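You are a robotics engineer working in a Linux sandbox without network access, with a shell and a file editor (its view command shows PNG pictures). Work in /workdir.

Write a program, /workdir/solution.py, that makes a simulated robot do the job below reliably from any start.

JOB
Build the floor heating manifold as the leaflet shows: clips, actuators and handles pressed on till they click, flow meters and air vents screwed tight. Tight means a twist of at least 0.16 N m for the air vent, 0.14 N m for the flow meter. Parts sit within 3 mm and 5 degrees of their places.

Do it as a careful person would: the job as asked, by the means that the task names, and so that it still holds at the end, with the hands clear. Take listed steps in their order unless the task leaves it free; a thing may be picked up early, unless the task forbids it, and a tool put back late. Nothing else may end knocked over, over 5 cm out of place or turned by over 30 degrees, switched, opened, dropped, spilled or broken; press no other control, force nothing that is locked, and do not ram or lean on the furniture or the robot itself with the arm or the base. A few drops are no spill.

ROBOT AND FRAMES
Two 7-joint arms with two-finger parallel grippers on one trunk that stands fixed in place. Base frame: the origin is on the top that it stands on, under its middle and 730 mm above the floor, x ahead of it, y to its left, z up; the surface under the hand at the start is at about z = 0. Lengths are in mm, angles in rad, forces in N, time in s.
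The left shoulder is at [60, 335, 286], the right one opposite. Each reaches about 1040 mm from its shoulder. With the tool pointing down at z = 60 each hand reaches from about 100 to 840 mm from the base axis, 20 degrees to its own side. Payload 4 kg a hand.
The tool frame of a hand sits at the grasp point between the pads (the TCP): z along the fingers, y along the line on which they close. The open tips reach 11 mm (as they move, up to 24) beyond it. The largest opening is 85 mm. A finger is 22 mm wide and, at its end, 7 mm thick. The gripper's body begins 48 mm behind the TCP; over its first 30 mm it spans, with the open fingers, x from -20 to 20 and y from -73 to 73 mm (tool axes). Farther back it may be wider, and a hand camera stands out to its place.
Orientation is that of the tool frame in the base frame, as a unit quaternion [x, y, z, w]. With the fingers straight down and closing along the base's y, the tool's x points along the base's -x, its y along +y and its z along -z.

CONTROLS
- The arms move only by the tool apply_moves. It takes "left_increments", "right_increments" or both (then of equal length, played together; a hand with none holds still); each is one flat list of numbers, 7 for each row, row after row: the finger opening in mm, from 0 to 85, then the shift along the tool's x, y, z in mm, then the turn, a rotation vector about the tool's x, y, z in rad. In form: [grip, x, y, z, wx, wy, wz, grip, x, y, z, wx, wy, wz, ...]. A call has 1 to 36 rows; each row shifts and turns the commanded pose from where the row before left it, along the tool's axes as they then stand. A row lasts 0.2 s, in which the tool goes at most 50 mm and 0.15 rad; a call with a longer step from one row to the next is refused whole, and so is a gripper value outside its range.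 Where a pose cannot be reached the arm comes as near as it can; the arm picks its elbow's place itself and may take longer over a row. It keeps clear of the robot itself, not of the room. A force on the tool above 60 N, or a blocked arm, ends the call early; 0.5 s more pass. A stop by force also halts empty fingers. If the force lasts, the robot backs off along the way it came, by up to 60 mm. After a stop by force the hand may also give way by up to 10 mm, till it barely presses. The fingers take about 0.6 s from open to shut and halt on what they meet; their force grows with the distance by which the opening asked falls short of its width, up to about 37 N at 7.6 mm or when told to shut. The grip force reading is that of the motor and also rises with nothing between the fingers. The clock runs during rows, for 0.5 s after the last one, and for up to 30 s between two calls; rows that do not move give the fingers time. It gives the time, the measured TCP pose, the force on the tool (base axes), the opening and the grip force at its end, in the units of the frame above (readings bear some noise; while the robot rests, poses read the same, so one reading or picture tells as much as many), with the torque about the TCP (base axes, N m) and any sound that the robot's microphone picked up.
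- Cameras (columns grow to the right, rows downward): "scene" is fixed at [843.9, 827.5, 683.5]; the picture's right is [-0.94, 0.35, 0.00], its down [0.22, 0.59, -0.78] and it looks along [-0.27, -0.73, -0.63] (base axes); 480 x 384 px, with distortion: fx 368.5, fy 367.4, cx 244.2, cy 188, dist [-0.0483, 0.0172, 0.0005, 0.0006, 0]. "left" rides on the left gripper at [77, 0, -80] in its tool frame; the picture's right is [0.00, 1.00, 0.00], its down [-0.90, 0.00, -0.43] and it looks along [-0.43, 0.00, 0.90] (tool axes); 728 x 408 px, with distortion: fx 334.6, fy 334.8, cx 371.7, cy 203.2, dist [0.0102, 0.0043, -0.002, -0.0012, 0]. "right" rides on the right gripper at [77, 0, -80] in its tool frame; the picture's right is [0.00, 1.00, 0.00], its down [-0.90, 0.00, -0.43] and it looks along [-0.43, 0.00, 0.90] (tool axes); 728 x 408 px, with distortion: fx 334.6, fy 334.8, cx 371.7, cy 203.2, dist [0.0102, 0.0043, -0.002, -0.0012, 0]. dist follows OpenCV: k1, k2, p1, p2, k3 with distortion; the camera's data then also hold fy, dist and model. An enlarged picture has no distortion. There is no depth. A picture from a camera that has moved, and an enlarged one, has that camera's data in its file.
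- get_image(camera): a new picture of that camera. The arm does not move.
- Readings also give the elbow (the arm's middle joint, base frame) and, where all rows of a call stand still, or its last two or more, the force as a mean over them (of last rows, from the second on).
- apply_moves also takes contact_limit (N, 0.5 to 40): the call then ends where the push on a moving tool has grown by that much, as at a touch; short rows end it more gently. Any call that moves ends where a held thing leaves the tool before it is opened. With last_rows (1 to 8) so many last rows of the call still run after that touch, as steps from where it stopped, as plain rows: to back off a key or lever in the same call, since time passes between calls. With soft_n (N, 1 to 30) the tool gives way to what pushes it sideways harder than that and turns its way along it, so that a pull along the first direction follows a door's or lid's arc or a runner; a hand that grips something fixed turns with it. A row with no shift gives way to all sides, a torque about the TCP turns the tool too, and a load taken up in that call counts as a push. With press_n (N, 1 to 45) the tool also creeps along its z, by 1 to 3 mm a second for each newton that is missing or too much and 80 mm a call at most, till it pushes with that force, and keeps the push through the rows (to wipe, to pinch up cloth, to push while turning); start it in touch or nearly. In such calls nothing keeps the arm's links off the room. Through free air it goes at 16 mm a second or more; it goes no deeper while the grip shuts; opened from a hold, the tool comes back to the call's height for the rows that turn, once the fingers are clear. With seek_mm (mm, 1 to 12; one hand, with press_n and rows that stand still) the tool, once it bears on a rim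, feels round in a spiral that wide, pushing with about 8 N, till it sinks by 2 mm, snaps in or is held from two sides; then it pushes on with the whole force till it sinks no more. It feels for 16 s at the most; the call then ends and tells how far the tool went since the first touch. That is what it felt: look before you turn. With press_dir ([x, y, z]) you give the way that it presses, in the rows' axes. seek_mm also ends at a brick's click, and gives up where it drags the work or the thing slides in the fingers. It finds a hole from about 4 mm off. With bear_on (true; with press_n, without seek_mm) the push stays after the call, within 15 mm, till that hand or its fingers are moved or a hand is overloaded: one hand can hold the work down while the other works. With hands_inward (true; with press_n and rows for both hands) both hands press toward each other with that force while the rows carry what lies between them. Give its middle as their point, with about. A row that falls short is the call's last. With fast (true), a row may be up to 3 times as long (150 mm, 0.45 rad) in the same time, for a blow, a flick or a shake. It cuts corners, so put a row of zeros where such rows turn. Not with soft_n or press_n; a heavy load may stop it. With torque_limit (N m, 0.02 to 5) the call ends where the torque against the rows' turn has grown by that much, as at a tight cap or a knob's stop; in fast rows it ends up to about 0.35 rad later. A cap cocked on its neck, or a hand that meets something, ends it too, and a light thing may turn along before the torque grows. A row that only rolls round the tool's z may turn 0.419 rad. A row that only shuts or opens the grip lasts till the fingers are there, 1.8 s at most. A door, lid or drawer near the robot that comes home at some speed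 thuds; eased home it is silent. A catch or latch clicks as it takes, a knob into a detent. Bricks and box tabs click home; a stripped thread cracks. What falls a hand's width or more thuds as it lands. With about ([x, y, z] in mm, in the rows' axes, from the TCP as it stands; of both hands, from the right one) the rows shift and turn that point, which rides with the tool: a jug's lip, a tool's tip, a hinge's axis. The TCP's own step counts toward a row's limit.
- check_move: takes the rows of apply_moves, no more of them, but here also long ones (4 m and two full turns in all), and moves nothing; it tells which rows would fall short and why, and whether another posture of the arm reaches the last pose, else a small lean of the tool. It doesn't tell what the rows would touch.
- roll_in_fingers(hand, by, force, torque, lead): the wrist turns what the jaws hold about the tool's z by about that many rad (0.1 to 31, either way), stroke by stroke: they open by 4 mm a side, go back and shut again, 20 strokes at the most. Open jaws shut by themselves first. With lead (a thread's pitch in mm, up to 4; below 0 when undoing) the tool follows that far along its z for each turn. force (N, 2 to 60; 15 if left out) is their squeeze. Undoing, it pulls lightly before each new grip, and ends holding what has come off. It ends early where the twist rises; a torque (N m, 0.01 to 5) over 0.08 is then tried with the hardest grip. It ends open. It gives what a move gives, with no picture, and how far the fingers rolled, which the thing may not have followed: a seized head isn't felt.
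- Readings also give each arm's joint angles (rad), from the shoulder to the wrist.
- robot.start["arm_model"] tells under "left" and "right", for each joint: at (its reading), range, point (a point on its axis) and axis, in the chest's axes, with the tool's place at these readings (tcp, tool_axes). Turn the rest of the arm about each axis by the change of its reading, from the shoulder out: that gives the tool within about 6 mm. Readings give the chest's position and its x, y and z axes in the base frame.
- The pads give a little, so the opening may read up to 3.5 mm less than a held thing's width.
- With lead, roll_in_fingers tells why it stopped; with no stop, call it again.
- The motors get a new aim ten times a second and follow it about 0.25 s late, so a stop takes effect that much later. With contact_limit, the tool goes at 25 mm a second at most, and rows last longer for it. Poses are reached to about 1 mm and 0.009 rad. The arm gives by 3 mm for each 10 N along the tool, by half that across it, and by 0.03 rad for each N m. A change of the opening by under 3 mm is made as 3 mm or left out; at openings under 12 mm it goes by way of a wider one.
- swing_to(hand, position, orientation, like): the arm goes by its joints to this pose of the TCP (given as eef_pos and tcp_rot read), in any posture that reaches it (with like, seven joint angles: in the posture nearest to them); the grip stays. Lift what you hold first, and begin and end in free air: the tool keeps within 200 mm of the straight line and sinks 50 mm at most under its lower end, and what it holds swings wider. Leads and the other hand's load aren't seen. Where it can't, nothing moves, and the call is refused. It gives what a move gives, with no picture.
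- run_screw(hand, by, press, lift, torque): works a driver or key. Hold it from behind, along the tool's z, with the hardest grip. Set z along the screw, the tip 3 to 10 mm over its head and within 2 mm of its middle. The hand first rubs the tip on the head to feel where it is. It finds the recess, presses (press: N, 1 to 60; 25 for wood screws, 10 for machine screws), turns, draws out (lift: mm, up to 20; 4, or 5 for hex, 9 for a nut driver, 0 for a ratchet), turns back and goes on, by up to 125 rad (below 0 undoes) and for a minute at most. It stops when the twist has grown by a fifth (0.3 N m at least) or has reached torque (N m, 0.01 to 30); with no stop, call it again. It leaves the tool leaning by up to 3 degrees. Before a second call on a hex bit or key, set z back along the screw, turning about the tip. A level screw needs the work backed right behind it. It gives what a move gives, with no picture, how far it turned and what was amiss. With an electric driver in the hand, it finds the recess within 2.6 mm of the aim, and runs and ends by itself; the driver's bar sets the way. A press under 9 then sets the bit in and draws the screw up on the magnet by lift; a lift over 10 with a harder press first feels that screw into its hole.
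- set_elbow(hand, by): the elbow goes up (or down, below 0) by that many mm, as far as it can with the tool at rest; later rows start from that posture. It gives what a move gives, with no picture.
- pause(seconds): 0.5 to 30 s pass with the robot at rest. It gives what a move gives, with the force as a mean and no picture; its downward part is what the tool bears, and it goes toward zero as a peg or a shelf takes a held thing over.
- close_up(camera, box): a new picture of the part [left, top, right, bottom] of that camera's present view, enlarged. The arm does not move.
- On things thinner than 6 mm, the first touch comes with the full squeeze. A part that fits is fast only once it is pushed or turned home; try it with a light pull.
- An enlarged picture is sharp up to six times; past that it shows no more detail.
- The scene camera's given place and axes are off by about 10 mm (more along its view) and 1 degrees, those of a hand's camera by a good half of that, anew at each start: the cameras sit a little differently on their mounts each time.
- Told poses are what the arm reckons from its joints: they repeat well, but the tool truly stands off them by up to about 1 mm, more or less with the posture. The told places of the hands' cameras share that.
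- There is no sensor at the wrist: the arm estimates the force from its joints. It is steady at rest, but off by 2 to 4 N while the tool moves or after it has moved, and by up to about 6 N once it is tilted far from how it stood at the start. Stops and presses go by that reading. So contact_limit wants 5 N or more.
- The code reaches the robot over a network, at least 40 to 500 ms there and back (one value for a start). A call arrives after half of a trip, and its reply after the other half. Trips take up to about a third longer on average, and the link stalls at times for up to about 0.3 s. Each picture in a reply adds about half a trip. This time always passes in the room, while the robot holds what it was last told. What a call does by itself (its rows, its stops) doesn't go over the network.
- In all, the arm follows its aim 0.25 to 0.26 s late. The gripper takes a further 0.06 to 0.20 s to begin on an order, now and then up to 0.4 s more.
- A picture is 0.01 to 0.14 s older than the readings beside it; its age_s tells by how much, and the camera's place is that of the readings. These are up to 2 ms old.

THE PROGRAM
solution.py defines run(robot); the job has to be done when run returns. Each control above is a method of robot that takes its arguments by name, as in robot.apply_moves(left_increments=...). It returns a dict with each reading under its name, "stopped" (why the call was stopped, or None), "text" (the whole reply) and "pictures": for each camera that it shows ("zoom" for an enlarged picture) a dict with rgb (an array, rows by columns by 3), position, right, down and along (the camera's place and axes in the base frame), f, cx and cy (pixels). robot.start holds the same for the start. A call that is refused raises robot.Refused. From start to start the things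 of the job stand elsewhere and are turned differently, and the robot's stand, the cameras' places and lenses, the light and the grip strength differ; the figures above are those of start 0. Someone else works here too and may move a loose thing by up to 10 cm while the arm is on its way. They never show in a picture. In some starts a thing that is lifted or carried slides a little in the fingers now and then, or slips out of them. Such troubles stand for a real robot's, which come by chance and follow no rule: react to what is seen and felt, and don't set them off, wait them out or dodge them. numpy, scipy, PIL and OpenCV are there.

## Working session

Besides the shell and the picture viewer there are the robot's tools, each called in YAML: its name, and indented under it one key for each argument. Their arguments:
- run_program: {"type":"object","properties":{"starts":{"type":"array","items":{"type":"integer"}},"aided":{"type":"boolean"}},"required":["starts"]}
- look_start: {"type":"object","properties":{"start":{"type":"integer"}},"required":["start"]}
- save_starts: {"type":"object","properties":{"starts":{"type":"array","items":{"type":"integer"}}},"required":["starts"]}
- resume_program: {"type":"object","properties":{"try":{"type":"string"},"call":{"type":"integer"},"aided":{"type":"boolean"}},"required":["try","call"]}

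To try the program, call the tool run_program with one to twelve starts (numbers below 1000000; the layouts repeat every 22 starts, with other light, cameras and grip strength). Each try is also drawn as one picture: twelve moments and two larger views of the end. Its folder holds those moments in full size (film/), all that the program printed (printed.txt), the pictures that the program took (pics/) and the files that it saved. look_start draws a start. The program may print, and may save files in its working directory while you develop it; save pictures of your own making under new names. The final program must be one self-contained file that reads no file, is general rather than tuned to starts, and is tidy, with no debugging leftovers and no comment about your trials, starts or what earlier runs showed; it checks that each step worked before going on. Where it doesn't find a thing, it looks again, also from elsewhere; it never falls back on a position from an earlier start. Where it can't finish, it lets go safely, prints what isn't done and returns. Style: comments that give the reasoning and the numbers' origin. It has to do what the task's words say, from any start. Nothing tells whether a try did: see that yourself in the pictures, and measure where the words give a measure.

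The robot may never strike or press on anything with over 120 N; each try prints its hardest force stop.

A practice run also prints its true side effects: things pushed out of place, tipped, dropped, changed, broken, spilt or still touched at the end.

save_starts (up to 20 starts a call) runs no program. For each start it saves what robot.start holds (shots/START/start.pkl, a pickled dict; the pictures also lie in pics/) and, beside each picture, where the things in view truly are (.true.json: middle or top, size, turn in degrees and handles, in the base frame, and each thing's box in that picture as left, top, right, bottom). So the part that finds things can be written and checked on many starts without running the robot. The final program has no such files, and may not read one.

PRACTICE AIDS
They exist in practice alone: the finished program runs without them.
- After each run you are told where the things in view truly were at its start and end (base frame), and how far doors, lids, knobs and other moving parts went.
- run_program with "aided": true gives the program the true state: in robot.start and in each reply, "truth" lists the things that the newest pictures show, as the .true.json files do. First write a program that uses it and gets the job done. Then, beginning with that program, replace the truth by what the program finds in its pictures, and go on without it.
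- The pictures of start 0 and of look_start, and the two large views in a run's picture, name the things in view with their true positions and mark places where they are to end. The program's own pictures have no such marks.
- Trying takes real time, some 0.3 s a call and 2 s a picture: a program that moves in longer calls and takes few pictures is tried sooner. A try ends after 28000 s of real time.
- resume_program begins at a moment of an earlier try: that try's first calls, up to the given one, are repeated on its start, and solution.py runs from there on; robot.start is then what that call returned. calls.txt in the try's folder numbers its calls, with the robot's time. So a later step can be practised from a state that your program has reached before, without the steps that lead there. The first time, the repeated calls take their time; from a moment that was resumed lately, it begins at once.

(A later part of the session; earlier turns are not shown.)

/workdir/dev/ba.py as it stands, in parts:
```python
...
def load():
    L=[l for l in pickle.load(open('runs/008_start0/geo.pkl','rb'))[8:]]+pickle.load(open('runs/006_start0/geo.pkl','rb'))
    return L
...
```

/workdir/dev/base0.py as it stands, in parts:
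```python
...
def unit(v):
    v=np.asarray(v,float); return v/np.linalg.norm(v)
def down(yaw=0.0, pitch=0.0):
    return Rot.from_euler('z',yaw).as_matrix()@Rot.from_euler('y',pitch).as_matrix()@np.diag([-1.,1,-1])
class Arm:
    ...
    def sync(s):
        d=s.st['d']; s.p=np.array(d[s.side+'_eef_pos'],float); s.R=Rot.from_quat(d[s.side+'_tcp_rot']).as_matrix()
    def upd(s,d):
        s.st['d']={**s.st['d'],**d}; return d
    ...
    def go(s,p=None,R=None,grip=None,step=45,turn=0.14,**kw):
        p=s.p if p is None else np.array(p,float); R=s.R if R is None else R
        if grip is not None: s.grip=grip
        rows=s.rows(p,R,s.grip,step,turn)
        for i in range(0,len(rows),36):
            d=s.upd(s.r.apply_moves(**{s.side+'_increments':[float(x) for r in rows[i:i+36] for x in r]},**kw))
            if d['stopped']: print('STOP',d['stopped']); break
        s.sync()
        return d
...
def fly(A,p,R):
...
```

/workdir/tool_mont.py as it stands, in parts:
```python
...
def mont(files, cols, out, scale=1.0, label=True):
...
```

```bash
cd /workdir; cat solution.py | tail -80; cat dev/ba.py | head -80; ls start0 start0/pics shots/0 shots/0/pics; python3 -c "
import json; print(json.dumps(json.load(open('shots/0/pics/000_scene.true.json')))[:2500])"
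```

```text
        s.sync()
        return d
    def swing(s,p,R,like=None):
        kw={} if like is None else {'like':list(like)}
        d=s.upd(s.r.swing_to(hand=s.side,position=[float(x) for x in p],orientation=[float(x) for x in Rot.from_matrix(R).as_quat()],**kw)); s.sync(); return d
def proj(pic,P):
    q=np.array([pic['right'],pic['down'],pic['along']])@(np.array(P,float)-pic['position'])
    return np.array([pic['cx']+pic['f']*q[0]/q[2],pic['cy']+pic['f']*q[1]/q[2]]),q[2]
def zoomat(robot,arm,P,size,log=None,name=''):
    d=arm.st['d']; R=arm.R
    pic=dict(position=arm.p+R@[77,0,-80],right=R@[0,1,0],down=R@[-.903,0,-.429],along=R@[-.429,0,.903],f=334.6,cx=371.7,cy=203.2)
    (u,v),z=proj(pic,P); h=max(34,size/2*334.6/z); w=h*728/408
    u=np.clip(u,w,728-w); v=np.clip(v,h,408-h)
    r=robot.close_up(camera=arm.side,box=[int(u-w),int(v-h),int(u+w),int(v+h)])
    if log is not None: log.append((name,arm.side,arm.p.copy(),arm.R.copy(),r['pictures']['zoom']))
    return r
def lookat(arm,P,dist,yaw,elev,off=0.25):
    # camera at distance dist from P, sight line elev below horizontal, P seen 'off' rad above the picture's middle
    pitch=-(np.pi/2-elev-0.4434+off)
    R=down(yaw,pitch)
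    sight=Rot.from_euler('z',yaw).as_matrix()@[np.cos(elev),0,-np.sin(elev)]
    c=np.array(P,float)-dist*sight
    return c-R@[77,0,-80],R
UPPER,FORE,HAND=420.8,314.4,309.5
LIM_LO=np.array([-3.054,-2.199,-3.054,0.035,-3.054,-2.042,-3.054]); LIM_HI=np.array([3.054,2.199,3.054,2.531,3.054,2.042,3.054])
def zyz(M):
    return np.stack([np.arctan2(M[...,1,2],M[...,0,2]),np.arccos(np.clip(M[...,2,2],-1,1)),np.arctan2(M[...,2,1],-M[...,2,0])],-1)
def wrap(a): return (a+np.pi)%(2*np.pi)-np.pi
def ik(side,p,R,sw=np.radians(np.arange(-75,76,15))):
    sg=1 if side=='left' else -1
    s=np.array([60,335*sg,286.]); w=p-HAND*R[:,2]; d=w-s; D=np.linalg.norm(d); d=d/D
    c=(D*D-UPPER**2-FORE**2)/(2*UPPER*FORE)
    if abs(c)>1: return np.zeros((0,7)),np.zeros(0)
    a=(D*D+UPPER**2-FORE**2)/(2*D); r=np.sqrt(UPPER**2-a*a)
    up=unit(np.array([0,0,1.])-d[2]*d); out=np.cross(up,d)*sg
    e=s+a*d+r*(np.cos(sw)[:,None]*up+np.sin(sw)[:,None]*out)
    u=(e-s)/UPPER; v=(w-e)/FORE; n=np.cross(u,v); n/=np.linalg.norm(n,axis=1,keepdims=True)
    A=zyz(np.stack([np.cross(n,u),n,u],-1)); F=np.stack([np.cross(n,v),n,v],-1)
    B=zyz(F.transpose(0,2,1)@R@np.diag([-1,-1,1.]))
    q=[np.column_stack([A,np.full(len(sw),np.arccos(c)),b]) for b in (B,wrap(B*[1,-1,1]+[np.pi,0,np.pi]))]
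    q=np.vstack(q)*np.array([-sg,1,sg,1,sg,1,sg])
    return q,np.minimum(q-LIM_LO,LIM_HI-q).min(1)
def best_q(side,p,R,cur):
    q,m=ik(side,np.array(p,float),R)
    if not len(q): return None,-1
    sw=np.abs(np.tile(np.radians(np.arange(-75,76,15)),2)-0.15)
    cost=10*np.maximum(0,0.35-m)+sw+0.1*np.abs(q-cur).sum(1)+100*(m<0.03)+0.5*(q[:,5]<0)
    return q[np.argmin(cost)],m[np.argmin(cost)]
def fly(A,p,R):
    q,m=best_q(A.side,p,R,np.array(A.st['d'][A.side+'_joint angles']))
    if m<0.02: print('no ik',p); return None
    t=A.st['d']['clock']
    try: d=A.swing(p,R,q)
    except Exception as e:
        print('refused',e,np.round(q,2),m); return None
    pass
    return d
def run(robot):
    st={'d':robot.start}; log=[]
    L=Arm(robot,'left',st); R=Arm(robot,'right',st)
    T=robot.start['truth']; T=T['things'] if isinstance(T,dict) else T
    b=[t for t in T if t['name']=='flow bar'][0]; ky=np.radians(b['yaw']); K=Rot.from_euler('z',ky).as_matrix()
    O=np.array([*b['centre'][:2],0])+K@[28,128,0]; y0=ky-np.pi/2
    def view(A,name,P,dist,yaw,elev,boxes=(),off=0.1):
        p,Rm=lookat(A,O+K@P,dist,y0+yaw,np.radians(elev),off)
        if fly(A,p,Rm) is None: return
        A.upd(robot.pause(seconds=0.5)); A.sync()
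        r=robot.get_image(camera=A.side); log.append((name,A.side,A.p.copy(),A.R.copy(),r['pictures'][A.side]))
        for bx in boxes:
            r=robot.close_up(camera=A.side,box=bx); log.append((name+'_zoom',A.side,A.p.copy(),A.R.copy(),r['pictures']['zoom']))
    fly(R,O+K@[-400,0,330],down(y0-0.5))
    for A,s in ((L,1),(R,-1)):
        view(A,'plate',[0,-60,18],380,0,75,[[230,230,590,408]])
        view(A,'plate',[0,-40,18],380,s*np.pi/2,80)
        view(A,'plate',[0,-20,18],360,s*np.pi,75)
        view(A,'area',[s*330,-20,15],450,s*np.pi/2,85,[[130,40,410,197],[340,40,620,197],[130,150,410,307],[340,150,620,307]])
        view(A,'area',[s*330,-20,15],450,s*np.pi/2,60)
        view(A,'area',[s*330,-20,15],450,0,60)
        fly(A,O+K@[s*400,0,330],down(y0+s*0.5))
    pickle.dump(dict(log=log,O=O,ky=ky,truth=T),open('survey.pkl','wb'))
import pickle,cv2,numpy as np
from scipy.spatial.transform import Rotation as Rot
from scipy.optimize import least_squares
np.set_printoptions(precision=3,suppress=True,linewidth=150)
def load():
    L=[l for l in pickle.load(open('runs/008_start0/geo.pkl','rb'))[8:]]+pickle.load(open('runs/006_start0/geo.pkl','rb'))
    return L
def cam(pic,x):
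    M=np.array([pic['right'],pic['down'],pic['along']]).T; u,_,v=np.linalg.svd(M); M=u@v
    return pic['position']+M@x[:3], M@Rot.from_rotvec(x[3:6]).as_matrix()
def K(pic): return np.array([[pic['f'],0,pic['cx']],[0,pic.get('fy',pic['f']),pic['cy']],[0,0,1]])
def proj(pic,x,P):
    c,M=cam(pic,x); q=(P-c)@M
    d=np.array(pic.get('dist',np.zeros(5))); a=q[...,0]/q[...,2]; b=q[...,1]/q[...,2]; r=a*a+b*b; k=1+d[0]*r+d[1]*r*r
    u=a*k+2*d[2]*a*b+d[3]*(r+2*a*a); v=b*k+d[2]*(r+2*b*b)+2*d[3]*a*b
    return np.stack([pic['cx']+pic['f']*u,pic['cy']+pic.get('fy',pic['f'])*v],-1),q[...,2]
def ortho(pic,x,box,z,res):
    X,Y=np.meshgrid(np.arange(box[0],box[1],res),np.arange(box[2],box[3],res),indexing='ij')
    uv,d=proj(pic,x,np.stack([X,Y,np.full_like(X,z)],-1)); uv[d<1]=-5
    return cv2.remap(pic['rgb'],uv[...,0].astype('f4'),uv[...,1].astype('f4'),cv2.INTER_CUBIC)
if __name__=='__main__':
    L=load(); out={}
    sift=cv2.SIFT_create(1500,contrastThreshold=0.01)
    for side in ('left','right'):
        V=[l[4] for l in L if l[1]==side and l[4] is not None]
        F=[]
        for pic in V:
            k,d=sift.detectAndCompute(cv2.cvtColor(pic['rgb'],cv2.COLOR_RGB2GRAY),None)
            uv=np.array([q.pt for q in k])-0.25
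            n=cv2.undistortPoints(uv[:,None],K(pic),np.array(pic.get('dist',np.zeros(5))))[:,0]
            n=np.c_[n,np.ones(len(n))]; F.append((n/np.linalg.norm(n,axis=1,keepdims=True),d))
        C=[cam(p,np.zeros(6)) for p in V]; pairs=[]
        bf=cv2.BFMatcher()
        for i in range(len(V)):
            for j in range(i):
                if np.linalg.norm(C[i][0]-C[j][0])<20 or len(F[i][0])<3 or len(F[j][0])<3: continue
                m=[(a.queryIdx,a.trainIdx) for a,b in bf.knnMatch(F[i][1],F[j][1],2) if a.distance<0.7*b.distance]
                for a,b in m: pairs.append((i,j,*F[i][0][a],*F[j][0][b],min(V[i]['f'],V[j]['f'])))
        p=np.array(pairs); I=p[:,0].astype(int); J=p[:,1].astype(int)
        c0=np.array([c[0] for c in C]); M0=np.array([c[1] for c in C])
        def res(x,sel):
            c=c0+M0@x[:3]; M=M0@Rot.from_rotvec(x[3:]).as_matrix()
            a=np.einsum('nij,nj->ni',M[I[sel]],p[sel,2:5]); b=np.einsum('nij,nj->ni',M[J[sel]],p[sel,5:8])
            n=np.cross(a,b); return ((c[I[sel]]-c[J[sel]])*n).sum(1)/np.linalg.norm(n,axis=1)
        a=np.einsum('nij,nj->ni',M0[I],p[:,2:5]); b=np.einsum('nij,nj->ni',M0[J],p[:,5:8])
        Pa=c0[I]+a*((20-c0[I,2])/a[:,2])[:,None]; Pb=c0[J]+b*((20-c0[J,2])/b[:,2])[:,None]
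        sel=(np.linalg.norm(Pa-Pb,axis=1)<40)&(Pa[:,0]<700)
        x=np.zeros(6)
        for s in (3,1,0.4): x=least_squares(res,x,args=(sel,),loss='cauchy',f_scale=s,x_scale=[1,1,1,.003,.003,.003]).x
        print(side,sel.sum(),x[:3],np.degrees(x[3:]),np.median(np.abs(res(x,sel)))); out[side]=x
    pickle.dump(out,open('dev/cal0.pkl','wb'))
shots/0:
pics
start.pkl

shots/0/pics:
000_left.json
000_left.png
000_left.true.json
000_right.json
000_right.png
000_right.true.json
000_scene.json
000_scene.png
000_scene.true.json

start0:
pics

start0/pics:
000_left.json
000_left.png
000_right.json
000_right.png
000_scene.json
000_scene.png
{"time_s": 0.0, "things": [{"name": "flow bar", "centre": [582.0, 40.0, 52.0], "size": [377.0, 30.0, 68.0], "yaw": 90.0, "tilt": 0, "foot_top_z": [18.0, 86.0], "box": [209, 132, 267, 220]}, {"name": "dial thermometer", "centre": [642.0, 383.0, 36.0], "size": [38.0, 38.0, 32.0], "yaw": 90.0, "tilt": 0, "foot_top_z": [20.0, 52.0], "box": [255, 263, 274, 282]}, {"name": "return bar", "centre": [648.0, 40.0, 52.0], "size": [377.0, 30.0, 68.0], "yaw": 90.0, "tilt": 0, "foot_top_z": [18.0, 86.0], "box": [189, 136, 242, 228]}, {"name": "dial thermometer", "centre": [642.0, 313.0, 36.0], "size": [38.0, 38.0, 32.0], "yaw": 90.0, "tilt": 0, "foot_top_z": [20.0, 52.0], "box": [243, 241, 260, 257]}, {"name": "saddle clip", "centre": [623.0, -399.0, 22.0], "size": [18.0, 48.0, 28.0], "yaw": 18.0, "tilt": 160, "foot_top_z": [0.0, 44.0], "box": [178, 108, 190, 117]}, {"name": "saddle clip", "centre": [692.0, -388.0, 9.0], "size": [18.0, 48.0, 28.0], "yaw": 155.0, "tilt": 90, "foot_top_z": [0.0, 18.0], "box": [159, 115, 174, 126]}, {"name": "saddle clip", "centre": [593.0, -297.0, 24.0], "size": [18.0, 48.0, 28.0], "yaw": -21.0, "tilt": 90, "foot_top_z": [15.0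, 33.0], "box": [194, 118, 204, 129]}, {"name": "saddle clip", "centre": [672.0, -190.0, 24.0], "size": [18.0, 48.0, 28.0], "yaw": 29.0, "tilt": 90, "foot_top_z": [15.0, 33.0], "box": [175, 138, 192, 149]}, {"name": "flow meter", "centre": [333.0, 303.0, 11.0], "size": [25.0, 25.0, 56.0], "yaw": 172.0, "tilt": 97, "foot_top_z": [-7.0, 29.0], "box": [354, 208, 372, 230]}, {"name": "flow meter", "centre": [508.0, 519.0, 11.0], "size": [25.0, 25.0, 56.0], "yaw": -48.0, "tilt": 97, "foot_top_z": [-5.0, 27.0], "box": [344, 302, 360, 330]}, {"name": "flow meter", "centre": [421.0, 269.0, 26.0], "size": [25.0, 25.0, 56.0], "yaw": -43.0, "tilt": 97, "foot_top_z": [10.0, 43.0], "box": [316, 208, 340, 222]}, {"name": "flow meter", "centre": [412.0, 416.0, 26.0], "size": [25.0, 25.0, 56.0], "yaw": -175.0, "tilt": 97, "foot_top_z": [8.0, 45.0], "box": [357, 247, 374, 271]}, {"name": "air vent", "centre": [554.0, 279.0, 30.0], "size": [30.0, 30.0, 50.0], "yaw": -159.0, "tilt": 90, "foot_top_z": [12.0, 47.0], "box": [270, 223, 290, 241]}, {"name": "air vent", "centre": [477.0, 402.0, 30.0], "size": [30.0, 30.0, 50.0], "yaw": -158.0, "tilt": 90, "foot_top_z": [13.0, 47.0], "box": [326, 252, 349, 272]}, {"name": "loop actuator", "centre": [485.0, -222.0, 40.0], "size": [38.0, 38.0, 50.0], "yaw": 90.0, "tilt": 0, "foot_top_z": [15.0,
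```

View /workdir/start0/pics/000_scene.png

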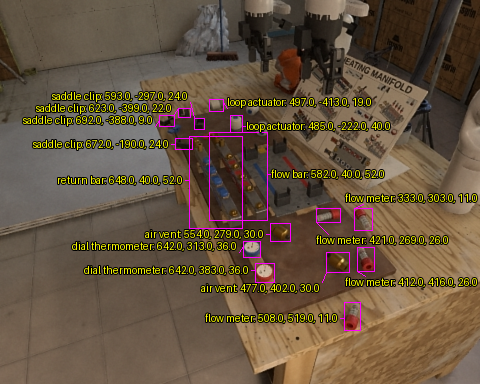

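```bash
cd /workdir; cat > dev/x0.py <<'EOF'
np.set_printoptions(precision=2,suppress=True,linewidth=170)
def rep(A,d,tag):
    s=A.side
    print(tag,'t',round(d['clock'],1),'p',np.round(d[s+'_eef_pos'],1),'F',np.round(d[s+'_contact_force'],1),'M',np.round(d[s+'_ft_torque'],2),'open',d[s+'_opening'],'gf',d[s+'_grasp_force'],d['stopped'])
    extra=[l for l in d['text'].split('\n') if not l.startswith(('left_','right_','clock','chest','truth'))]
    if extra: print('   |',' | '.join(extra)[:420])
    return d
def still(A,n=3,grip=None,**kw):
    if grip is not None: A.grip=grip
    d=A.upd(A.r.apply_moves(**{A.side+'_increments':[A.grip,0,0,0,0,0,0]*n},**kw)); A.sync(); return d
EOF
cat > dev/x1.py <<'EOF'
def run(robot):
    st={'d':robot.start}
    L=Arm(robot,'left',st); R=Arm(robot,'right',st)
    fly(R,[450,-350,300],down(-0.5))
    for x0,x1 in ((582.5,406),(648.5,502)):
        fly(L,[x0,40,200],down(np.pi/2))
        rep(L,L.go([x0,40,110],down(np.pi/2),grip=48),'pre')
        rep(L,L.go([x0,40,62],contact_limit=8),'down')
        rep(L,still(L,1,0),'shut')
        rep(L,L.go(L.p+[0,0,70],step=15),'lift')
        rep(L,still(L,3),'still')
        robot.get_image(camera='scene')
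        rep(L,L.go([x1,40,132],down(np.pi/2),step=25),'over')
        rep(L,L.go([x1,40,95],down(np.pi/2),step=25),'above')
        rep(L,L.go([x1,40,66],contact_limit=8,step=4),'seat')
        rep(L,still(L,3),'still')
        rep(L,L.go(L.p+[0,0,-1]),'dn1')
        rep(L,still(L,1,48),'open')
        rep(L,L.go(L.p+[0,0,90]),'up')
        robot.get_image(camera='left')
    fly(L,[450,350,300],down(0.5))
EOF
cat dev/base0.py dev/x0.py dev/x1.py > solution.py
```

```text
(no output)
```

run_program:
  starts: [0]

```text
start 0: the program ran to its end; ended at 52 s after 32 calls; force stops 0; side effects: none; picture: runs/010_start0/film.png
truly, at the start (base frame, mm): flow bar middle [582.0, 40.0, 52.0], turned 90.0 degrees; dial thermometer middle [642.0, 383.0, 36.0], turned 90.0 degrees; return bar middle [648.0, 40.0, 52.0], turned 90.0 degrees; dial thermometer middle [642.0, 313.0, 36.0], turned 90.0 degrees; saddle clip middle [623.0, -399.0, 22.0], turned 18.0 degrees; saddle clip middle [692.0, -388.0, 9.0], turned 155.0 degrees; saddle clip middle [593.0, -297.0, 24.0], turned -21.0 degrees; saddle clip middle [672.0, -190.0, 24.0], turned 29.0 degrees; flow meter middle [333.0, 303.0, 11.0], turned 172.0 degrees; flow meter middle [508.0, 519.0, 11.0], turned -48.0 degrees; flow meter middle [421.0, 269.0, 26.0], turned -43.0 degrees; flow meter middle [412.0, 416.0, 26.0], turned -175.0 degrees; air vent middle [554.0, 279.0, 30.0], turned -159.0 degrees; air vent middle [477.0, 402.0, 30.0], turned -158.0 degrees; loop actuator middle [485.0, -222.0, 40.0], turned 90.0 degrees; loop actuator middle [497.0, -413.0, 19.0], turned -87.0 degrees
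truly, at the end (base frame, mm): flow bar middle [406.0, 41.0, 63.0], turned 90.0 degrees; dial thermometer middle [642.0, 383.0, 36.0], turned 90.0 degrees; return bar middle [502.0, 40.0, 63.0], turned 90.0 degrees; dial thermometer middle [642.0, 313.0, 36.0], turned 90.0 degrees; saddle clip middle [623.0, -399.0, 22.0], turned 18.0 degrees; saddle clip middle [692.0, -388.0, 9.0], turned 155.0 degrees; saddle clip middle [593.0, -297.0, 24.0], turned -26.0 degrees; saddle clip middle [672.0, -190.0, 24.0], turned 30.0 degrees; flow meter middle [333.0, 303.0, 11.0], turned 172.0 degrees; flow meter middle [508.0, 519.0, 11.0], turned -48.0 degrees; flow meter middle [421.0, 269.0, 26.0], turned -43.0 degrees; flow meter middle [412.0, 416.0, 26.0], turned -175.0 degrees; air vent middle [554.0, 279.0, 30.0], turned -159.0 degrees; air vent middle [477.0, 402.0, 30.0], turned -158.0 degrees; loop actuator middle [485.0, -222.0, 40.0], turned 90.0 degrees; loop actuator middle [497.0, -413.0, 19.0], turned -87.0 degrees
5 gf 0.1 None
   | left joints allow a turn about the tool's z of: [2.269, -4.538]
down t 32.3 p [647.8  39.8  61.3] F [-0.5  1.8  0.8] M [-0.11 -0.08  0.2 ] open 48.5 gf 0.1 None
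   | left joints allow a turn about the tool's z of: [2.269, -4.538]
shut t 34.0 p [647.6  39.8  60.9] F [-0.6  3.   1. ] M [-0.12 -0.06  0.14] open 30.0 gf 36.8 None
   | left joints allow a turn about the tool's z of: [2.269, -4.538]
lift t 35.5 p [648.1  39.2 131.6] F [-1.1  1.  -6.8] M [-0.23 -0.16  0.  ] open 30.0 gf 36.8 None
   | left joints allow a turn about the tool's z of: [2.269, -4.363]
still t 36.7 p [648.3  39.4 130.9] F [-1.   0.9 -6.9] M [-0.21 -0.15  0.  ] open 30.0 gf 36.9 None
   | left joints allow a turn about the tool's z of: [2.269, -4.363]
over t 38.5 p [500.9  39.9 132.4] F [-0.7  1.9 -5.9] M [-0.24 -0.08  0.07] open 30.0 gf 36.6 None
   | left joints allow a turn about the tool's z of: [2.793, -4.712]
above t 39.5 p [502.4  40.6  94.9] F [-0.3  0.6 -5.8] M [-0.1  -0.14  0.09] open 30.0 gf 36.5 None
   | left joints allow a turn about the tool's z of: [2.793, -4.712]
STOP stopped in row 8 (left hand): the force on the tool changed by as much as was asked; the commanded pose now lies on the row's line, as far along as the tool got
seat t 41.9 p [502.1  39.7  72.1] F [-0.1  1.8 -5.7] M [-0.31  0.    0.1 ] open 30.0 gf 36.9 stopped in row 8 (left hand): the force on the tool changed by as much as was asked; the commanded pose now lies on the row's line, as far along as the tool got
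   | left joints allow a turn about the tool's z of: [2.793, -4.887] | stopped in row 8 (left hand): the force on the tool changed by as much as was asked; the commanded pose now lies on the row's line, as far along as the tool got
still t 43.0 p [502.1  39.8  72.1] F [-0.4  1.7 -5.8] M [-0.26 -0.03  0.11] open 30.0 gf 36.8 None
   | left joints allow a turn about the tool's z of: [2.793, -4.887]
dn1 t 43.8 p [502.3  39.7  72. ] F [-0.4  2.7 -2.6] M [-0.45  0.04  0.11] open 30.0 gf 36.7 None
   | left joints allow a turn about the tool's z of: [2.793, -4.887]
open t 44.9 p [501.8  40.   71.2] F [-1.   1.7  0.8] M [-0.12 -0.16  0.04] open 48.5 gf 0.1 None
   | left joints allow a turn about the tool's z of: [2.793, -4.887]
up t 46.0 p [502.   39.8 161.6] F [-0.9  0.3  0.4] M [-0.03 -0.14  0.05] open 48.5 gf 0.1 None
   | left joints allow a turn about the tool's z of: [2.793, -4.712]
left [450 350 300] err [-0.3 -0.2 -0.1] dq [ 0.02  0.01  0.05 -0.02  0.   -0.01  0.02] t 5.7 None
```

```bash
cd /workdir; ls runs/010_start0; tail -5 runs/010_start0/calls.txt | cut -c1-200; grep -v '^   |' runs/010_start0/printed.txt | head -14 | cut -c1-170
```

```text
calls.txt
film
film.png
pics
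printed.txt
solution.py
28 43.8 s apply_moves
29 44.9 s apply_moves
30 46.0 s apply_moves
31 46.1 s get_image
32 51.7 s swing_to
right [ 450 -350  300] err [ 0.2 -0.3 -0.2] dq [ 0.    0.02  0.02 -0.02  0.01 -0.    0.02] t 2.4 None
left [582.  40. 200.] err [-0.4 -0.3  0.3] dq [-0.01  0.    0.   -0.   -0.01 -0.    0.01] t 5.4 None
pre t 9.0 p [583.2  40.8 109.5] F [0.8 1.8 0.1] M [-0.25  0.18  0.08] open 48.5 gf 0.1 None
down t 11.4 p [582.   39.7  61.8] F [-0.4  0.6  0.1] M [-0.02 -0.09  0.04] open 48.5 gf 0.0 None
shut t 13.1 p [582.3  39.6  61.9] F [0.  0.4 0. ] M [-0.04  0.04  0.05] open 30.0 gf 36.4 None
lift t 14.6 p [581.9  39.5 132.1] F [ 0.9  1.  -7.8] M [-0.2   0.27 -0.09] open 30.0 gf 36.8 None
still t 15.8 p [582.   39.5 131.7] F [ 0.8  0.9 -7.8] M [-0.18  0.25 -0.09] open 30.0 gf 36.4 None
over t 18.0 p [406.1  39.5 131.9] F [ 0.6  1.  -6.5] M [-0.15  0.   -0.04] open 30.0 gf 37.0 None
above t 19.1 p [406.2  39.3  94.7] F [-0.7  0.8 -6.2] M [-0.15 -0.11 -0.02] open 30.0 gf 37.0 None
STOP stopped in row 8 (left hand): the force on the tool changed by as much as was asked; the commanded pose now lies on the row's line, as far along as the tool got
seat t 21.2 p [406.3  40.6  74.1] F [-0.6  0.1 -5.1] M [-0.19 -0.06 -0.02] open 30.0 gf 37.1 stopped in row 8 (left hand): the force on the tool changed by as much as was
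still t 22.4 p [406.3  40.6  74.2] F [-0.8  0.2 -5.6] M [-0.2  -0.09 -0.02] open 30.0 gf 36.4 None
dn1 t 23.1 p [406.1  40.7  73.4] F [ 0.1 -0.4 -5.4] M [-0.05 -0.06  0.01] open 30.0 gf 36.7 None
open t 24.5 p [406.4  40.4  73.5] F [-0.3  0.9  0.9] M [-0.17 -0.04  0.03] open 48.5 gf 0.0 None
```

```bash
cd /workdir; cat > dev/x0.py <<'EOF'
np.set_printoptions(precision=2,suppress=True,linewidth=170)
import sys
sys.stdout=open('log.txt','w',buffering=1)
def rep(A,d,tag):
    s=A.side
    extra=[l for l in d['text'].split('\n') if not l.startswith(('left','right','clock','chest','truth'))]
    keys={k:v for k,v in d.items() if not k.startswith(('left','right','clock','chest','truth','text','pictures','stopped'))}
    print(tag,round(d['clock'],1),np.round(d[s+'_eef_pos'],1),'F',np.round(d[s+'_contact_force'],1),'M',np.round(d[s+'_ft_torque'],2),'w',d[s+'_opening'],d[s+'_grasp_force'],keys or '',' | '.join(extra)[:330])
    return d
def still(A,n=3,grip=None,**kw):
    if grip is not None: A.grip=grip
    d=A.upd(A.r.apply_moves(**{A.side+'_increments':[A.grip,0,0,0,0,0,0]*n},**kw)); A.sync(); return d
def tilted(az,tilt,cam_up=True):
    # the hand comes from azimuth az, tilt off the vertical
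    h=np.array([np.cos(az),np.sin(az),0]); Z=np.array([0,0,1.])
    z=-np.sin(tilt)*h-np.cos(tilt)*Z; x=(-np.cos(tilt)*h+np.sin(tilt)*Z)*(1 if cam_up else -1)
    return np.c_[x,np.cross(z,x),z]
def truth(robot,name,near):
    T=robot.get_image(camera='scene')['truth']; T=T['things'] if isinstance(T,dict) else T
    t=min([t for t in T if t['name']==name],key=lambda t:np.linalg.norm(np.array(t['centre'])-near)); print('   T',name,t['centre'],t['yaw'],t['tilt']); return t
def settle(A,p,R=None):
    for i in range(3):
        if np.linalg.norm(A.p-p)<0.35: break
        A.go(p,R)
EOF
sed -i "s/if d\['stopped'\]: print('STOP',d\['stopped'\]); break/if d['stopped']: break/; s/^    print(A.side,np.round(p),'err'.*/    pass/" dev/base0.py
cat > dev/x1.py <<'EOF'
def run(robot):
    st={'d':robot.start}
    L=Arm(robot,'left',st); R=Arm(robot,'right',st)
    D=down(-np.pi/2)
    fly(R,[485,-222,130],D)
    R.go([485,-222,57],D,grip=60,step=15)
    rep(R,still(R,1,0),'shut')
    R.go([485,-222,160],D,step=25)
    R.go([502,-7,160],D,step=35)
    R.go([502,-7,143],D); rep(R,still(R,3),'above')
    for i in range(9):
        rep(R,R.go(R.p*[0,0,1]+[502,-7,-2.5],D),'dn')
        if R.st['d']['right_contact_force'][2]>6: break
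    for f in (10,20,30,40):
        rep(R,still(R,5,press_n=f),'press %d'%f)
    rep(R,still(R,3),'rest')
    rep(R,R.go(R.p+[0,0,3],contact_limit=8,step=1),'pull')
    rep(R,still(R,1,60),'open')
    R.go(R.p+[0,0,70])
    truth(robot,'loop actuator',[502,-7,100])
    fly(R,[450,-350,300],down(-0.5))
    D=down(np.pi/2)
    fly(L,[642,383,130],D)
    L.go([642,383,63],D,grip=60,step=15)
    rep(L,still(L,1,0),'shut')
    L.go([642,383,170],D,step=25)
    L.go([406,-75,170],D,step=35)
    L.go([406,-75,146],D); settle(L,np.array([406,-75,146]),D); rep(L,still(L,3),'above')
    rep(L,L.go([406,-75,110],D,contact_limit=7,step=3),'dn')
    rep(L,still(L,5,press_n=20,seek_mm=4),'seek')
    rep(L,still(L,5,press_n=35),'press')
    rep(L,still(L,1,60),'open')
    L.go(L.p+[0,0,70])
    truth(robot,'dial thermometer',[406,-75,100])
    robot.get_image(camera='left')
    fly(L,[450,350,300],down(0.5))
EOF
cat dev/base0.py dev/x0.py dev/x1.py > solution.py
```

```text
(no output)
```

resume_program:
  try: "010_start0"
  call: 32
  aided: true

```text
start 0: the program ran to its end; ended at 136 s after 44 calls; force stops 0; side effects: none; picture: runs/011_start0/film.png
truly, at the start (base frame, mm): flow bar middle [582.0, 40.0, 52.0], turned 90.0 degrees; dial thermometer middle [642.0, 383.0, 36.0], turned 90.0 degrees; return bar middle [648.0, 40.0, 52.0], turned 90.0 degrees; dial thermometer middle [642.0, 313.0, 36.0], turned 90.0 degrees; saddle clip middle [623.0, -399.0, 22.0], turned 18.0 degrees; saddle clip middle [692.0, -388.0, 9.0], turned 155.0 degrees; saddle clip middle [593.0, -297.0, 24.0], turned -21.0 degrees; saddle clip middle [672.0, -190.0, 24.0], turned 29.0 degrees; flow meter middle [333.0, 303.0, 11.0], turned 172.0 degrees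; flow meter middle [508.0, 519.0, 11.0], turned -48.0 degrees; flow meter middle [421.0, 269.0, 26.0], turned -43.0 degrees; flow meter middle [412.0, 416.0, 26.0], turned -175.0 degrees; air vent middle [554.0, 279.0, 30.0], turned -159.0 degrees; air vent middle [477.0, 402.0, 30.0], turned -158.0 degrees; loop actuator middle [485.0, -222.0, 40.0], turned 90.0 degrees; loop actuator middle [497.0, -413.0, 19.0], turned -87.0 degrees
truly, at the end (base frame, mm): flow bar middle [407.0, 40.0, 63.0], turned 90.0 degrees; dial thermometer middle [407.0, -76.0, 96.0], turned 84.0 degrees; return bar middle [502.0, 41.0, 63.0], turned 90.0 degrees; dial thermometer middle [642.0, 313.0, 36.0], turned 90.0 degrees; saddle clip middle [623.0, -399.0, 22.0], turned 18.0 degrees; saddle clip middle [692.0, -388.0, 9.0], turned 155.0 degrees; saddle clip middle [593.0, -297.0, 24.0], turned -26.0 degrees; saddle clip middle [672.0, -190.0, 24.0], turned 30.0 degrees; flow meter middle [333.0, 303.0, 11.0], turned 172.0 degrees; flow meter middle [508.0, 519.0, 11.0], turned -48.0 degrees; flow meter middle [421.0, 269.0, 26.0], turned -43.0 degrees; flow meter middle [413.0, 416.0, 26.0], turned -175.0 degrees; air vent middle [554.0, 279.0, 30.0], turned -159.0 degrees; air vent middle [477.0, 402.0, 30.0], turned -158.0 degrees; loop actuator middle [502.0, -7.0, 106.0], turned 94.0 degrees; loop actuator middle [497.0, -413.0, 19.0], turned -87.0 degrees
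```

```bash
cd /workdir; d=$(ls -d runs/* | tail -1); echo $d; cat $d/log.txt
```

```text
runs/011_start0
shut 59.6 [ 485.1 -222.4   56.8] F [-0.7 -1.3  3. ] M [ 0.13 -0.19  0.11] w 37.7 36.6  
above 65.0 [502.1  -7.6 143. ] F [ 2.3 -1.5  0.7] M [0.21 0.27 0.09] w 37.7 36.1  
dn 65.8 [502.2  -7.1 140.5] F [ 1.2 -1.1  0.8] M [0.1 0.1 0.1] w 37.7 36.8  
dn 66.5 [502.   -7.6 137.9] F [ 0.9 -0.7  0.9] M [0.09 0.19 0.07] w 37.7 36.0  
dn 67.3 [502.4  -6.5 135.8] F [ 1.2 -0.8  1. ] M [0.09 0.2  0.06] w 37.7 36.6  
dn 68.0 [501.8  -6.7 133.6] F [ 0.5 -0.5  0.6] M [0.08 0.07 0.04] w 37.7 36.1  
dn 68.8 [501.9  -7.5 130.2] F [ 0.6 -1.2  0.5] M [ 0.06  0.   -0.03] w 37.7 36.3  
dn 69.5 [502.4  -6.4 127.7] F [ 0.3 -0.8  1.1] M [0.03 0.01 0.  ] w 37.7 36.0  
dn 70.3 [501.4  -7.  125.6] F [0.6 0.1 0.8] M [ 0.08  0.02 -0.03] w 37.7 36.4  
dn 71.1 [501.9  -6.9 124.8] F [-0.8  0.   3.7] M [ 0.1   0.06 -0.01] w 37.7 36.2  
dn 71.8 [501.7  -6.8 124.7] F [-0.8 -1.2  7.8] M [0.08 0.24 0.  ] w 37.7 36.3  
press 10 73.4 [501.9  -6.8 124.7] F [-2.2 -1.5  9.8] M [0.07 0.29 0.  ] w 37.7 35.6  
press 20 75.0 [501.9  -6.7 124.6] F [-3.7 -3.8 19.6] M [-0.01  0.37  0.  ] w 37.7 36.5  
press 30 76.5 [502.   -6.6 124.4] F [-5.6 -5.  28.8] M [-0.07  0.39  0.01] w 37.7 36.9  
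press 40 78.0 [502.   -6.7 123.7] F [-10.3  -9.   39.4] M [-0.13  0.35 -0.01] w 37.7 36.7 {'heard': 'snap'} heard: snap
rest 79.2 [502.2  -6.6 123.6] F [-10.   -8.8  39.4] M [-0.12  0.35  0.  ] w 37.7 37.1  
pull 80.2 [501.5  -7.3 123.6] F [ 1.3 -1.2  0.2] M [0.16 0.07 0.05] w 37.7 36.4  stopped in row 2 (right hand): the force on the tool changed by as much as was asked; the commanded pose now lies on the row's line, as far along as the tool got
open 81.3 [502.4  -7.7 123.6] F [ 0.9 -1.3 -1.2] M [0.17 0.05 0.04] w 60.5 0.1  
   T loop actuator [502.0, -7.0, 106.0] 94.0 0
shut 95.0 [642.3 382.8  63. ] F [-1.   1.5  1.3] M [-0.25 -0.04  0.13] w 37.9 36.5  
above 104.3 [406.5 -75.6 146.8] F [-0.6  1.4 -0.8] M [-0.18 -0.05  0.05] w 37.7 36.4  
dn 107.0 [405.7 -75.  124. ] F [-0.7  1.2  0.9] M [-0.08 -0.05  0.  ] w 37.7 35.9  stopped in row 11 (left hand): the force on the tool changed by as much as was asked; the commanded pose now lies on the row's line, as far along as the tool got
seek 124.2 [406.8 -75.5 123.7] F [2.2 3.6 7.8] M [-0.05  0.09 -0.05] w 37.7 36.4 {'the left tool went since the first touch': [0.7, -0.5, 0.0]} the left tool went since the first touch: [0.7, -0.5, 0.0]
press 125.7 [406.5 -79.3 121.2] F [-3.7  7.2 34.3] M [-0.23  0.03  0.01] w 37.7 36.2  
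open 127.9 [406.2 -77.1 123.6] F [-0.6  0.5 -0.9] M [-0.07 -0.04 -0.08] w 60.0 0.1  
   T dial thermometer [407.0, -76.0, 96.0] 84.0 0
```

View /workdir/runs/011_start0/film.png

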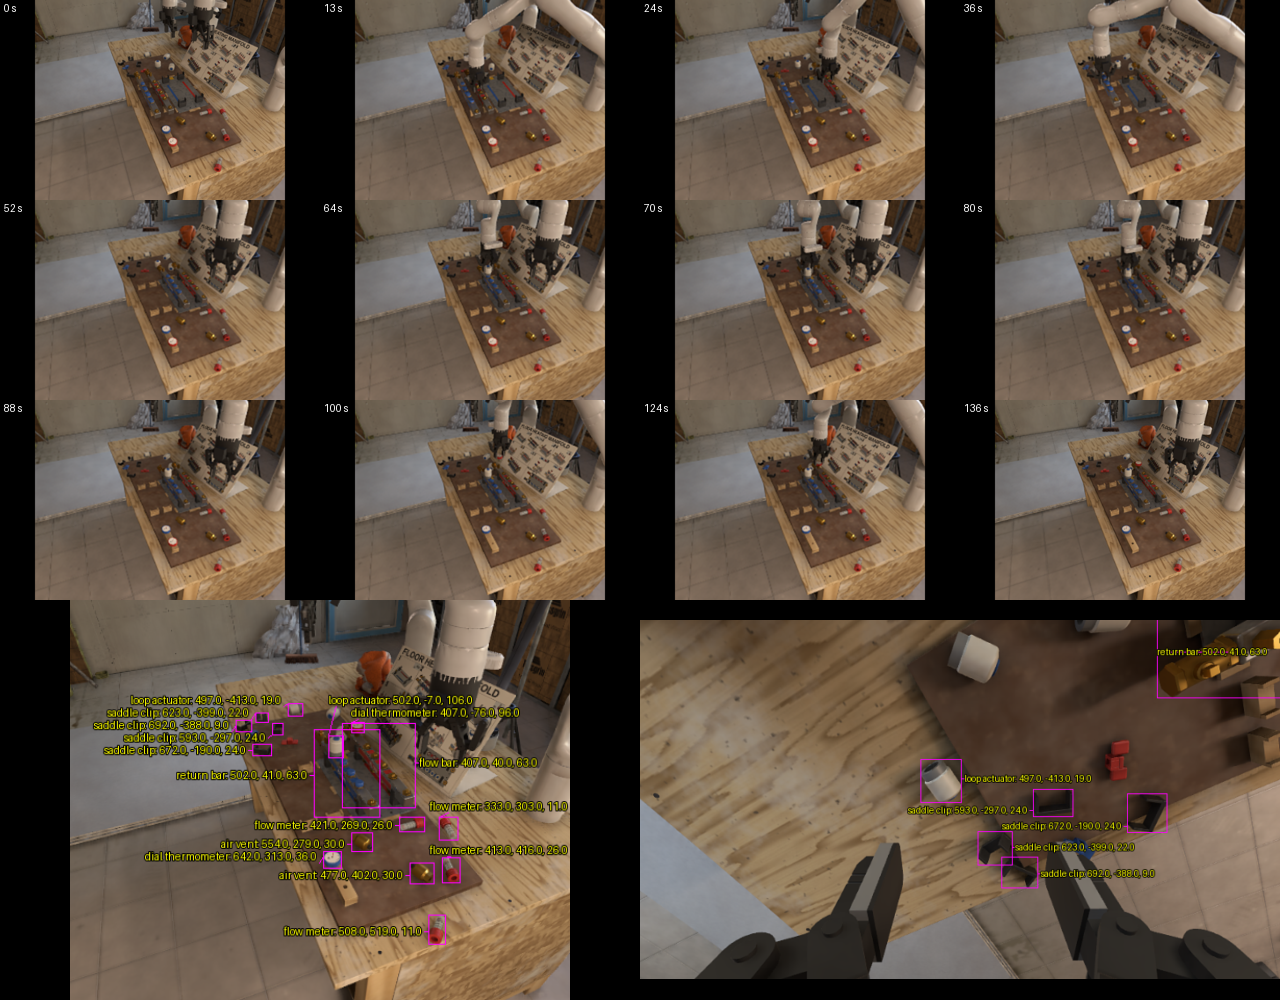

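```bash
cd /workdir; ls runs/011_start0/pics runs/003_start0/pics runs/004_start0/pics runs/005_start0/pics | head -80; ls v | head -80
```

```text
runs/003_start0/pics:
000_left.json
000_left.png
000_right.json
000_right.png
000_scene.json
000_scene.png
001_zoom.json
001_zoom.png
002_zoom.json
002_zoom.png

runs/004_start0/pics:
000_left.json
000_left.png
000_right.json
000_right.png
000_scene.json
000_scene.png
008_left.json
008_left.png
009_zoom.json
009_zoom.png
010_zoom.json
010_zoom.png
011_zoom.json
011_zoom.png
012_zoom.json
012_zoom.png
013_zoom.json
013_zoom.png
014_zoom.json
014_zoom.png
015_zoom.json
015_zoom.png
016_zoom.json
016_zoom.png
017_zoom.json
017_zoom.png

runs/005_start0/pics:
000_left.json
000_left.png
000_right.json
000_right.png
000_scene.json
000_scene.png
007_left.json
007_left.png
008_zoom.json
008_zoom.png
009_zoom.json
009_zoom.png
010_zoom.json
010_zoom.png
011_zoom.json
011_zoom.png
012_zoom.json
012_zoom.png
013_zoom.json
013_zoom.png
014_zoom.json
014_zoom.png
015_zoom.json
015_zoom.png
016_zoom.json
016_zoom.png

runs/011_start0/pics:
071_scene.json
071_scene.png
093_scene.json
093_scene.png
094_left.json
094_left.png
a1.png
a2.png
a3.png
m1.png
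m2.png
```

```bash
cd /workdir; cat tool_mont.py; python3 -c "
from tool_mont import mont
import glob
mont(sorted(glob.glob('runs/005_start0/pics/0*_zoom.png')),3,'v/m1.png',0.7)"
```

```text
import sys, cv2, numpy as np
def mont(files, cols, out, scale=1.0, label=True):
    ims=[cv2.imread(f) if isinstance(f,str) else f for f in files]
    ims=[cv2.resize(i,None,fx=scale,fy=scale,interpolation=cv2.INTER_AREA if scale<1 else cv2.INTER_CUBIC) for i in ims]
    h=max(i.shape[0] for i in ims); w=max(i.shape[1] for i in ims)
    rows=(len(ims)+cols-1)//cols
    M=np.zeros((rows*h,cols*w,3),np.uint8)
    for k,i in enumerate(ims):
        r,c=divmod(k,cols); M[r*h:r*h+i.shape[0],c*w:c*w+i.shape[1]]=i
        if label: cv2.putText(M,str(k),(c*w+3,r*h+16),0,0.55,(0,255,255),2)
    cv2.imwrite(out,M)
if __name__=='__main__':
    mont(sys.argv[4:],int(sys.argv[2]),sys.argv[1],float(sys.argv[3]))
```

View /workdir/v/m1.png

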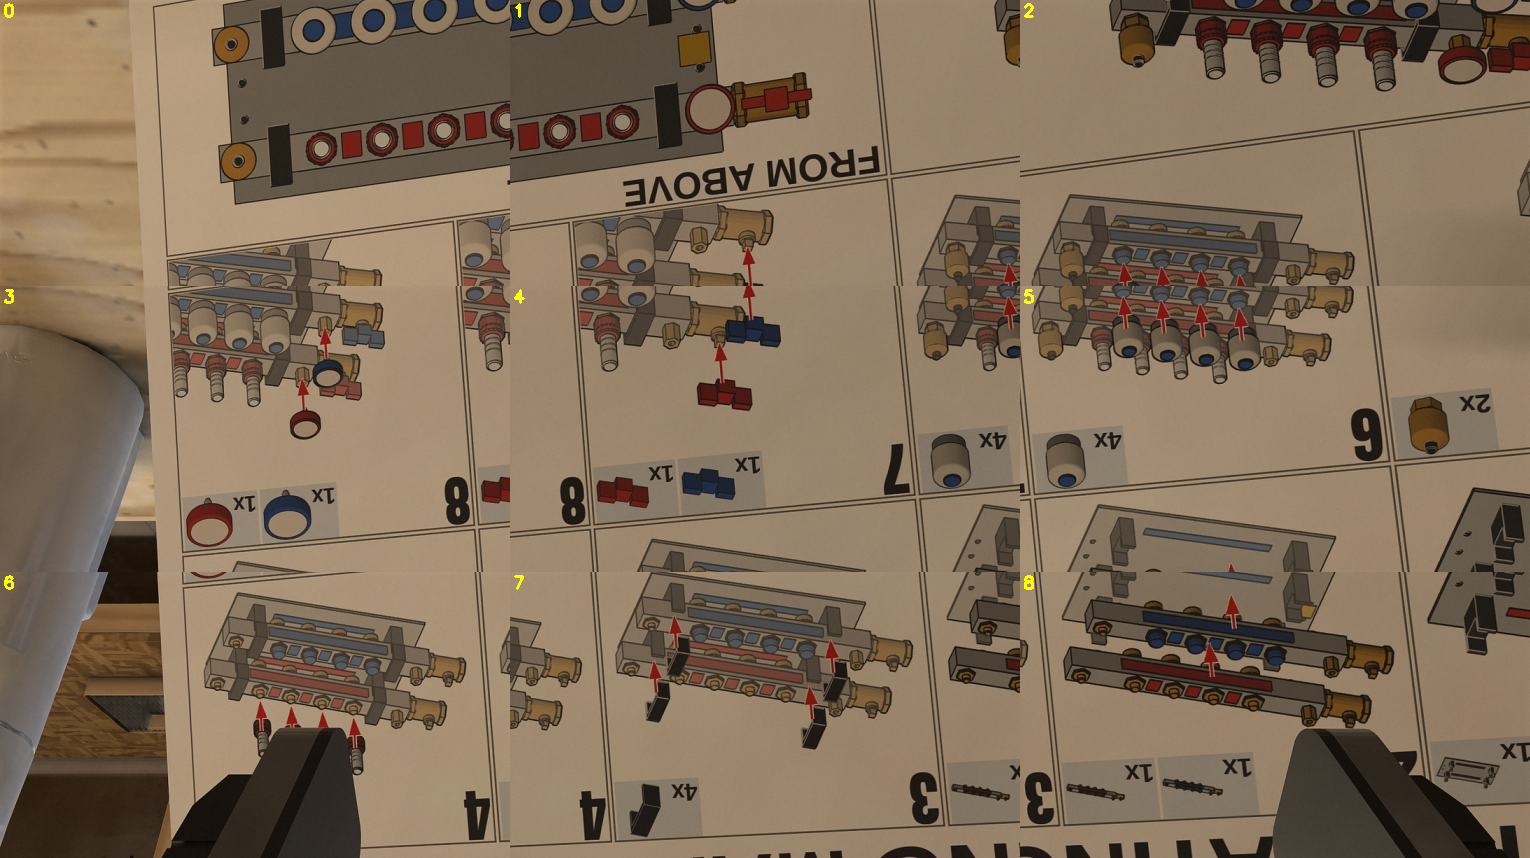

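```bash
cd /workdir; tail -2 runs/011_start0/calls.txt
cat > dev/x1.py <<'EOF'
def Rz(a): return Rot.from_euler('z',a).as_matrix()
def stand(A,robot,p,az,t1,up,w,h_tcp,spot,az2,ground=15):
    # pick at p from azimuth az with tilt t1; put down at spot, hand from az2
    R1=tilted(az,t1,up); fly(A,np.array(p)-70*R1[:,2],R1); A.go(np.array(p)-50*R1[:,2],R1,grip=w)
    rep(A,A.go(p,R1,step=10),'at'); rep(A,still(A,1,0),'shut'); A.go(A.p+[0,0,110],step=25)
    R2=tilted(az2,np.pi/2-t1,not up); fly(A,[*spot,130],R2)
    A.go([*spot,ground+h_tcp+12],R2,step=20); settle(A,np.array([*spot,ground+h_tcp+12]),R2)
    rep(A,A.go([*spot,ground+h_tcp-4],R2,step=2,contact_limit=5),'set'); rep(A,still(A,2),'rest')
    rep(A,still(A,1,w),'open'); A.go(A.p-60*R2[:,2],step=15); A.go(A.p+[0,0,60])
def run(robot):
    st={'d':robot.start}
    L=Arm(robot,'left',st); R=Arm(robot,'right',st)
    t=truth(robot,'saddle clip',[593,-297,24]); az=np.radians(t['yaw']); zc=np.array([np.cos(az),np.sin(az),0])
    t1=np.radians(25); zt=-np.sin(t1)*zc-np.cos(t1)*np.array([0,0,1.])
    p=np.array(t['centre'])+2*zc+[0,0,-2]-20*zt; p[2]+=2
    h=14+(p-t['centre'])@zc
    stand(R,robot,p,az,t1,False,66,h,[520,-290],np.pi)
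    t=truth(robot,'saddle clip',[520,-290,24])
    c=np.array(t['centre']); D=down(np.radians(t['yaw']) if abs(t['yaw'])<90 else np.radians(t['yaw'])-np.pi*np.sign(t['yaw']))
    fly(R,[c[0],c[1],130],D); robot.get_image(camera='right'); R.go([c[0],c[1],43],D,grip=66,step=15)
    rep(R,still(R,1,0),'shut'); R.go(R.p+[0,0,120],step=25)
    D=down(-np.pi/2); fly(R,[407,-42,170],D); R.go([407,-42,115],D,step=20); settle(R,np.array([407,-42,115]),D)
    rep(R,R.go([407,-42,78],D,step=2,contact_limit=6),'dn'); rep(R,still(R,2),'rest')
    for f in (10,20,30,40,45):
        d=rep(R,still(R,5,press_n=f),'press %d'%f)
        if d.get('heard'): break
    rep(R,still(R,3,press_n=2),'ease')
    rep(R,still(R,1,66),'open'); R.go(R.p+[0,0,90]); truth(robot,'saddle clip',[407,-42,70])
    fly(R,[450,-350,300],down(-0.5))
    # meter at 421,269: axis toward the glass
    a=np.array([.98,-.15,0]); az=np.arctan2(a[1],a[0]); t1=np.radians(30); zt=-np.sin(t1)*unit(a)-np.cos(t1)*np.array([0,0,1.])
    c=np.array([421,269,26.]); p=c-16*unit(a)+[0,0,2]-15*zt
    stand(L,robot,p,az,t1,False,50,28+(p-c)@unit(a),[470,330],np.pi)
    t=truth(robot,'flow meter',[470,330,43]); robot.get_image(camera='left')
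    fly(L,[450,350,300],down(0.5))
EOF
cat dev/base0.py dev/x0.py dev/x1.py > solution.py
```

```text
75 129.2 s get_image
76 135.6 s swing_to
```

resume_program:
  try: "011_start0"
  call: 76
  aided: true

```text
start 0: the program ran to its end; ended at 251 s after 55 calls; force stops 0; side effects: none; picture: runs/012_start0/film.png
truly, at the start (base frame, mm): flow bar middle [582.0, 40.0, 52.0], turned 90.0 degrees; dial thermometer middle [642.0, 383.0, 36.0], turned 90.0 degrees; return bar middle [648.0, 40.0, 52.0], turned 90.0 degrees; dial thermometer middle [642.0, 313.0, 36.0], turned 90.0 degrees; saddle clip middle [623.0, -399.0, 22.0], turned 18.0 degrees; saddle clip middle [692.0, -388.0, 9.0], turned 155.0 degrees; saddle clip middle [593.0, -297.0, 24.0], turned -21.0 degrees; saddle clip middle [672.0, -190.0, 24.0], turned 29.0 degrees; flow meter middle [333.0, 303.0, 11.0], turned 172.0 degrees; flow meter middle [508.0, 519.0, 11.0], turned -48.0 degrees; flow meter middle [421.0, 269.0, 26.0], turned -43.0 degrees; flow meter middle [412.0, 416.0, 26.0], turned -175.0 degrees; air vent middle [554.0, 279.0, 30.0], turned -159.0 degrees; air vent middle [477.0, 402.0, 30.0], turned -158.0 degrees; loop actuator middle [485.0, -222.0, 40.0], turned 90.0 degrees; loop actuator middle [497.0, -413.0, 19.0], turned -87.0 degrees
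truly, at the end (base frame, mm): flow bar middle [402.0, 39.0, 72.0], turned 93.0 degrees; dial thermometer middle [409.0, -80.0, 94.0], turned 91.0 degrees; return bar middle [502.0, 41.0, 63.0], turned 90.0 degrees; dial thermometer middle [642.0, 313.0, 36.0], turned 90.0 degrees; saddle clip middle [623.0, -399.0, 22.0], turned 18.0 degrees; saddle clip middle [692.0, -388.0, 9.0], turned 155.0 degrees; saddle clip middle [407.0, -41.0, 71.0], turned 90.0 degrees; saddle clip middle [672.0, -190.0, 24.0], turned 30.0 degrees; flow meter middle [333.0, 303.0, 11.0], turned 172.0 degrees; flow meter middle [508.0, 519.0, 11.0], turned -48.0 degrees; flow meter middle [532.0, 320.0, 26.0], turned -64.0 degrees; flow meter middle [413.0, 416.0, 26.0], turned -175.0 degrees; air vent middle [554.0, 279.0, 30.0], turned -159.0 degrees; air vent middle [477.0, 402.0, 30.0], turned -158.0 degrees; loop actuator middle [502.0, -7.0, 106.0], turned 90.0 degrees; loop actuator middle [497.0, -413.0, 19.0], turned -87.0 degrees
```

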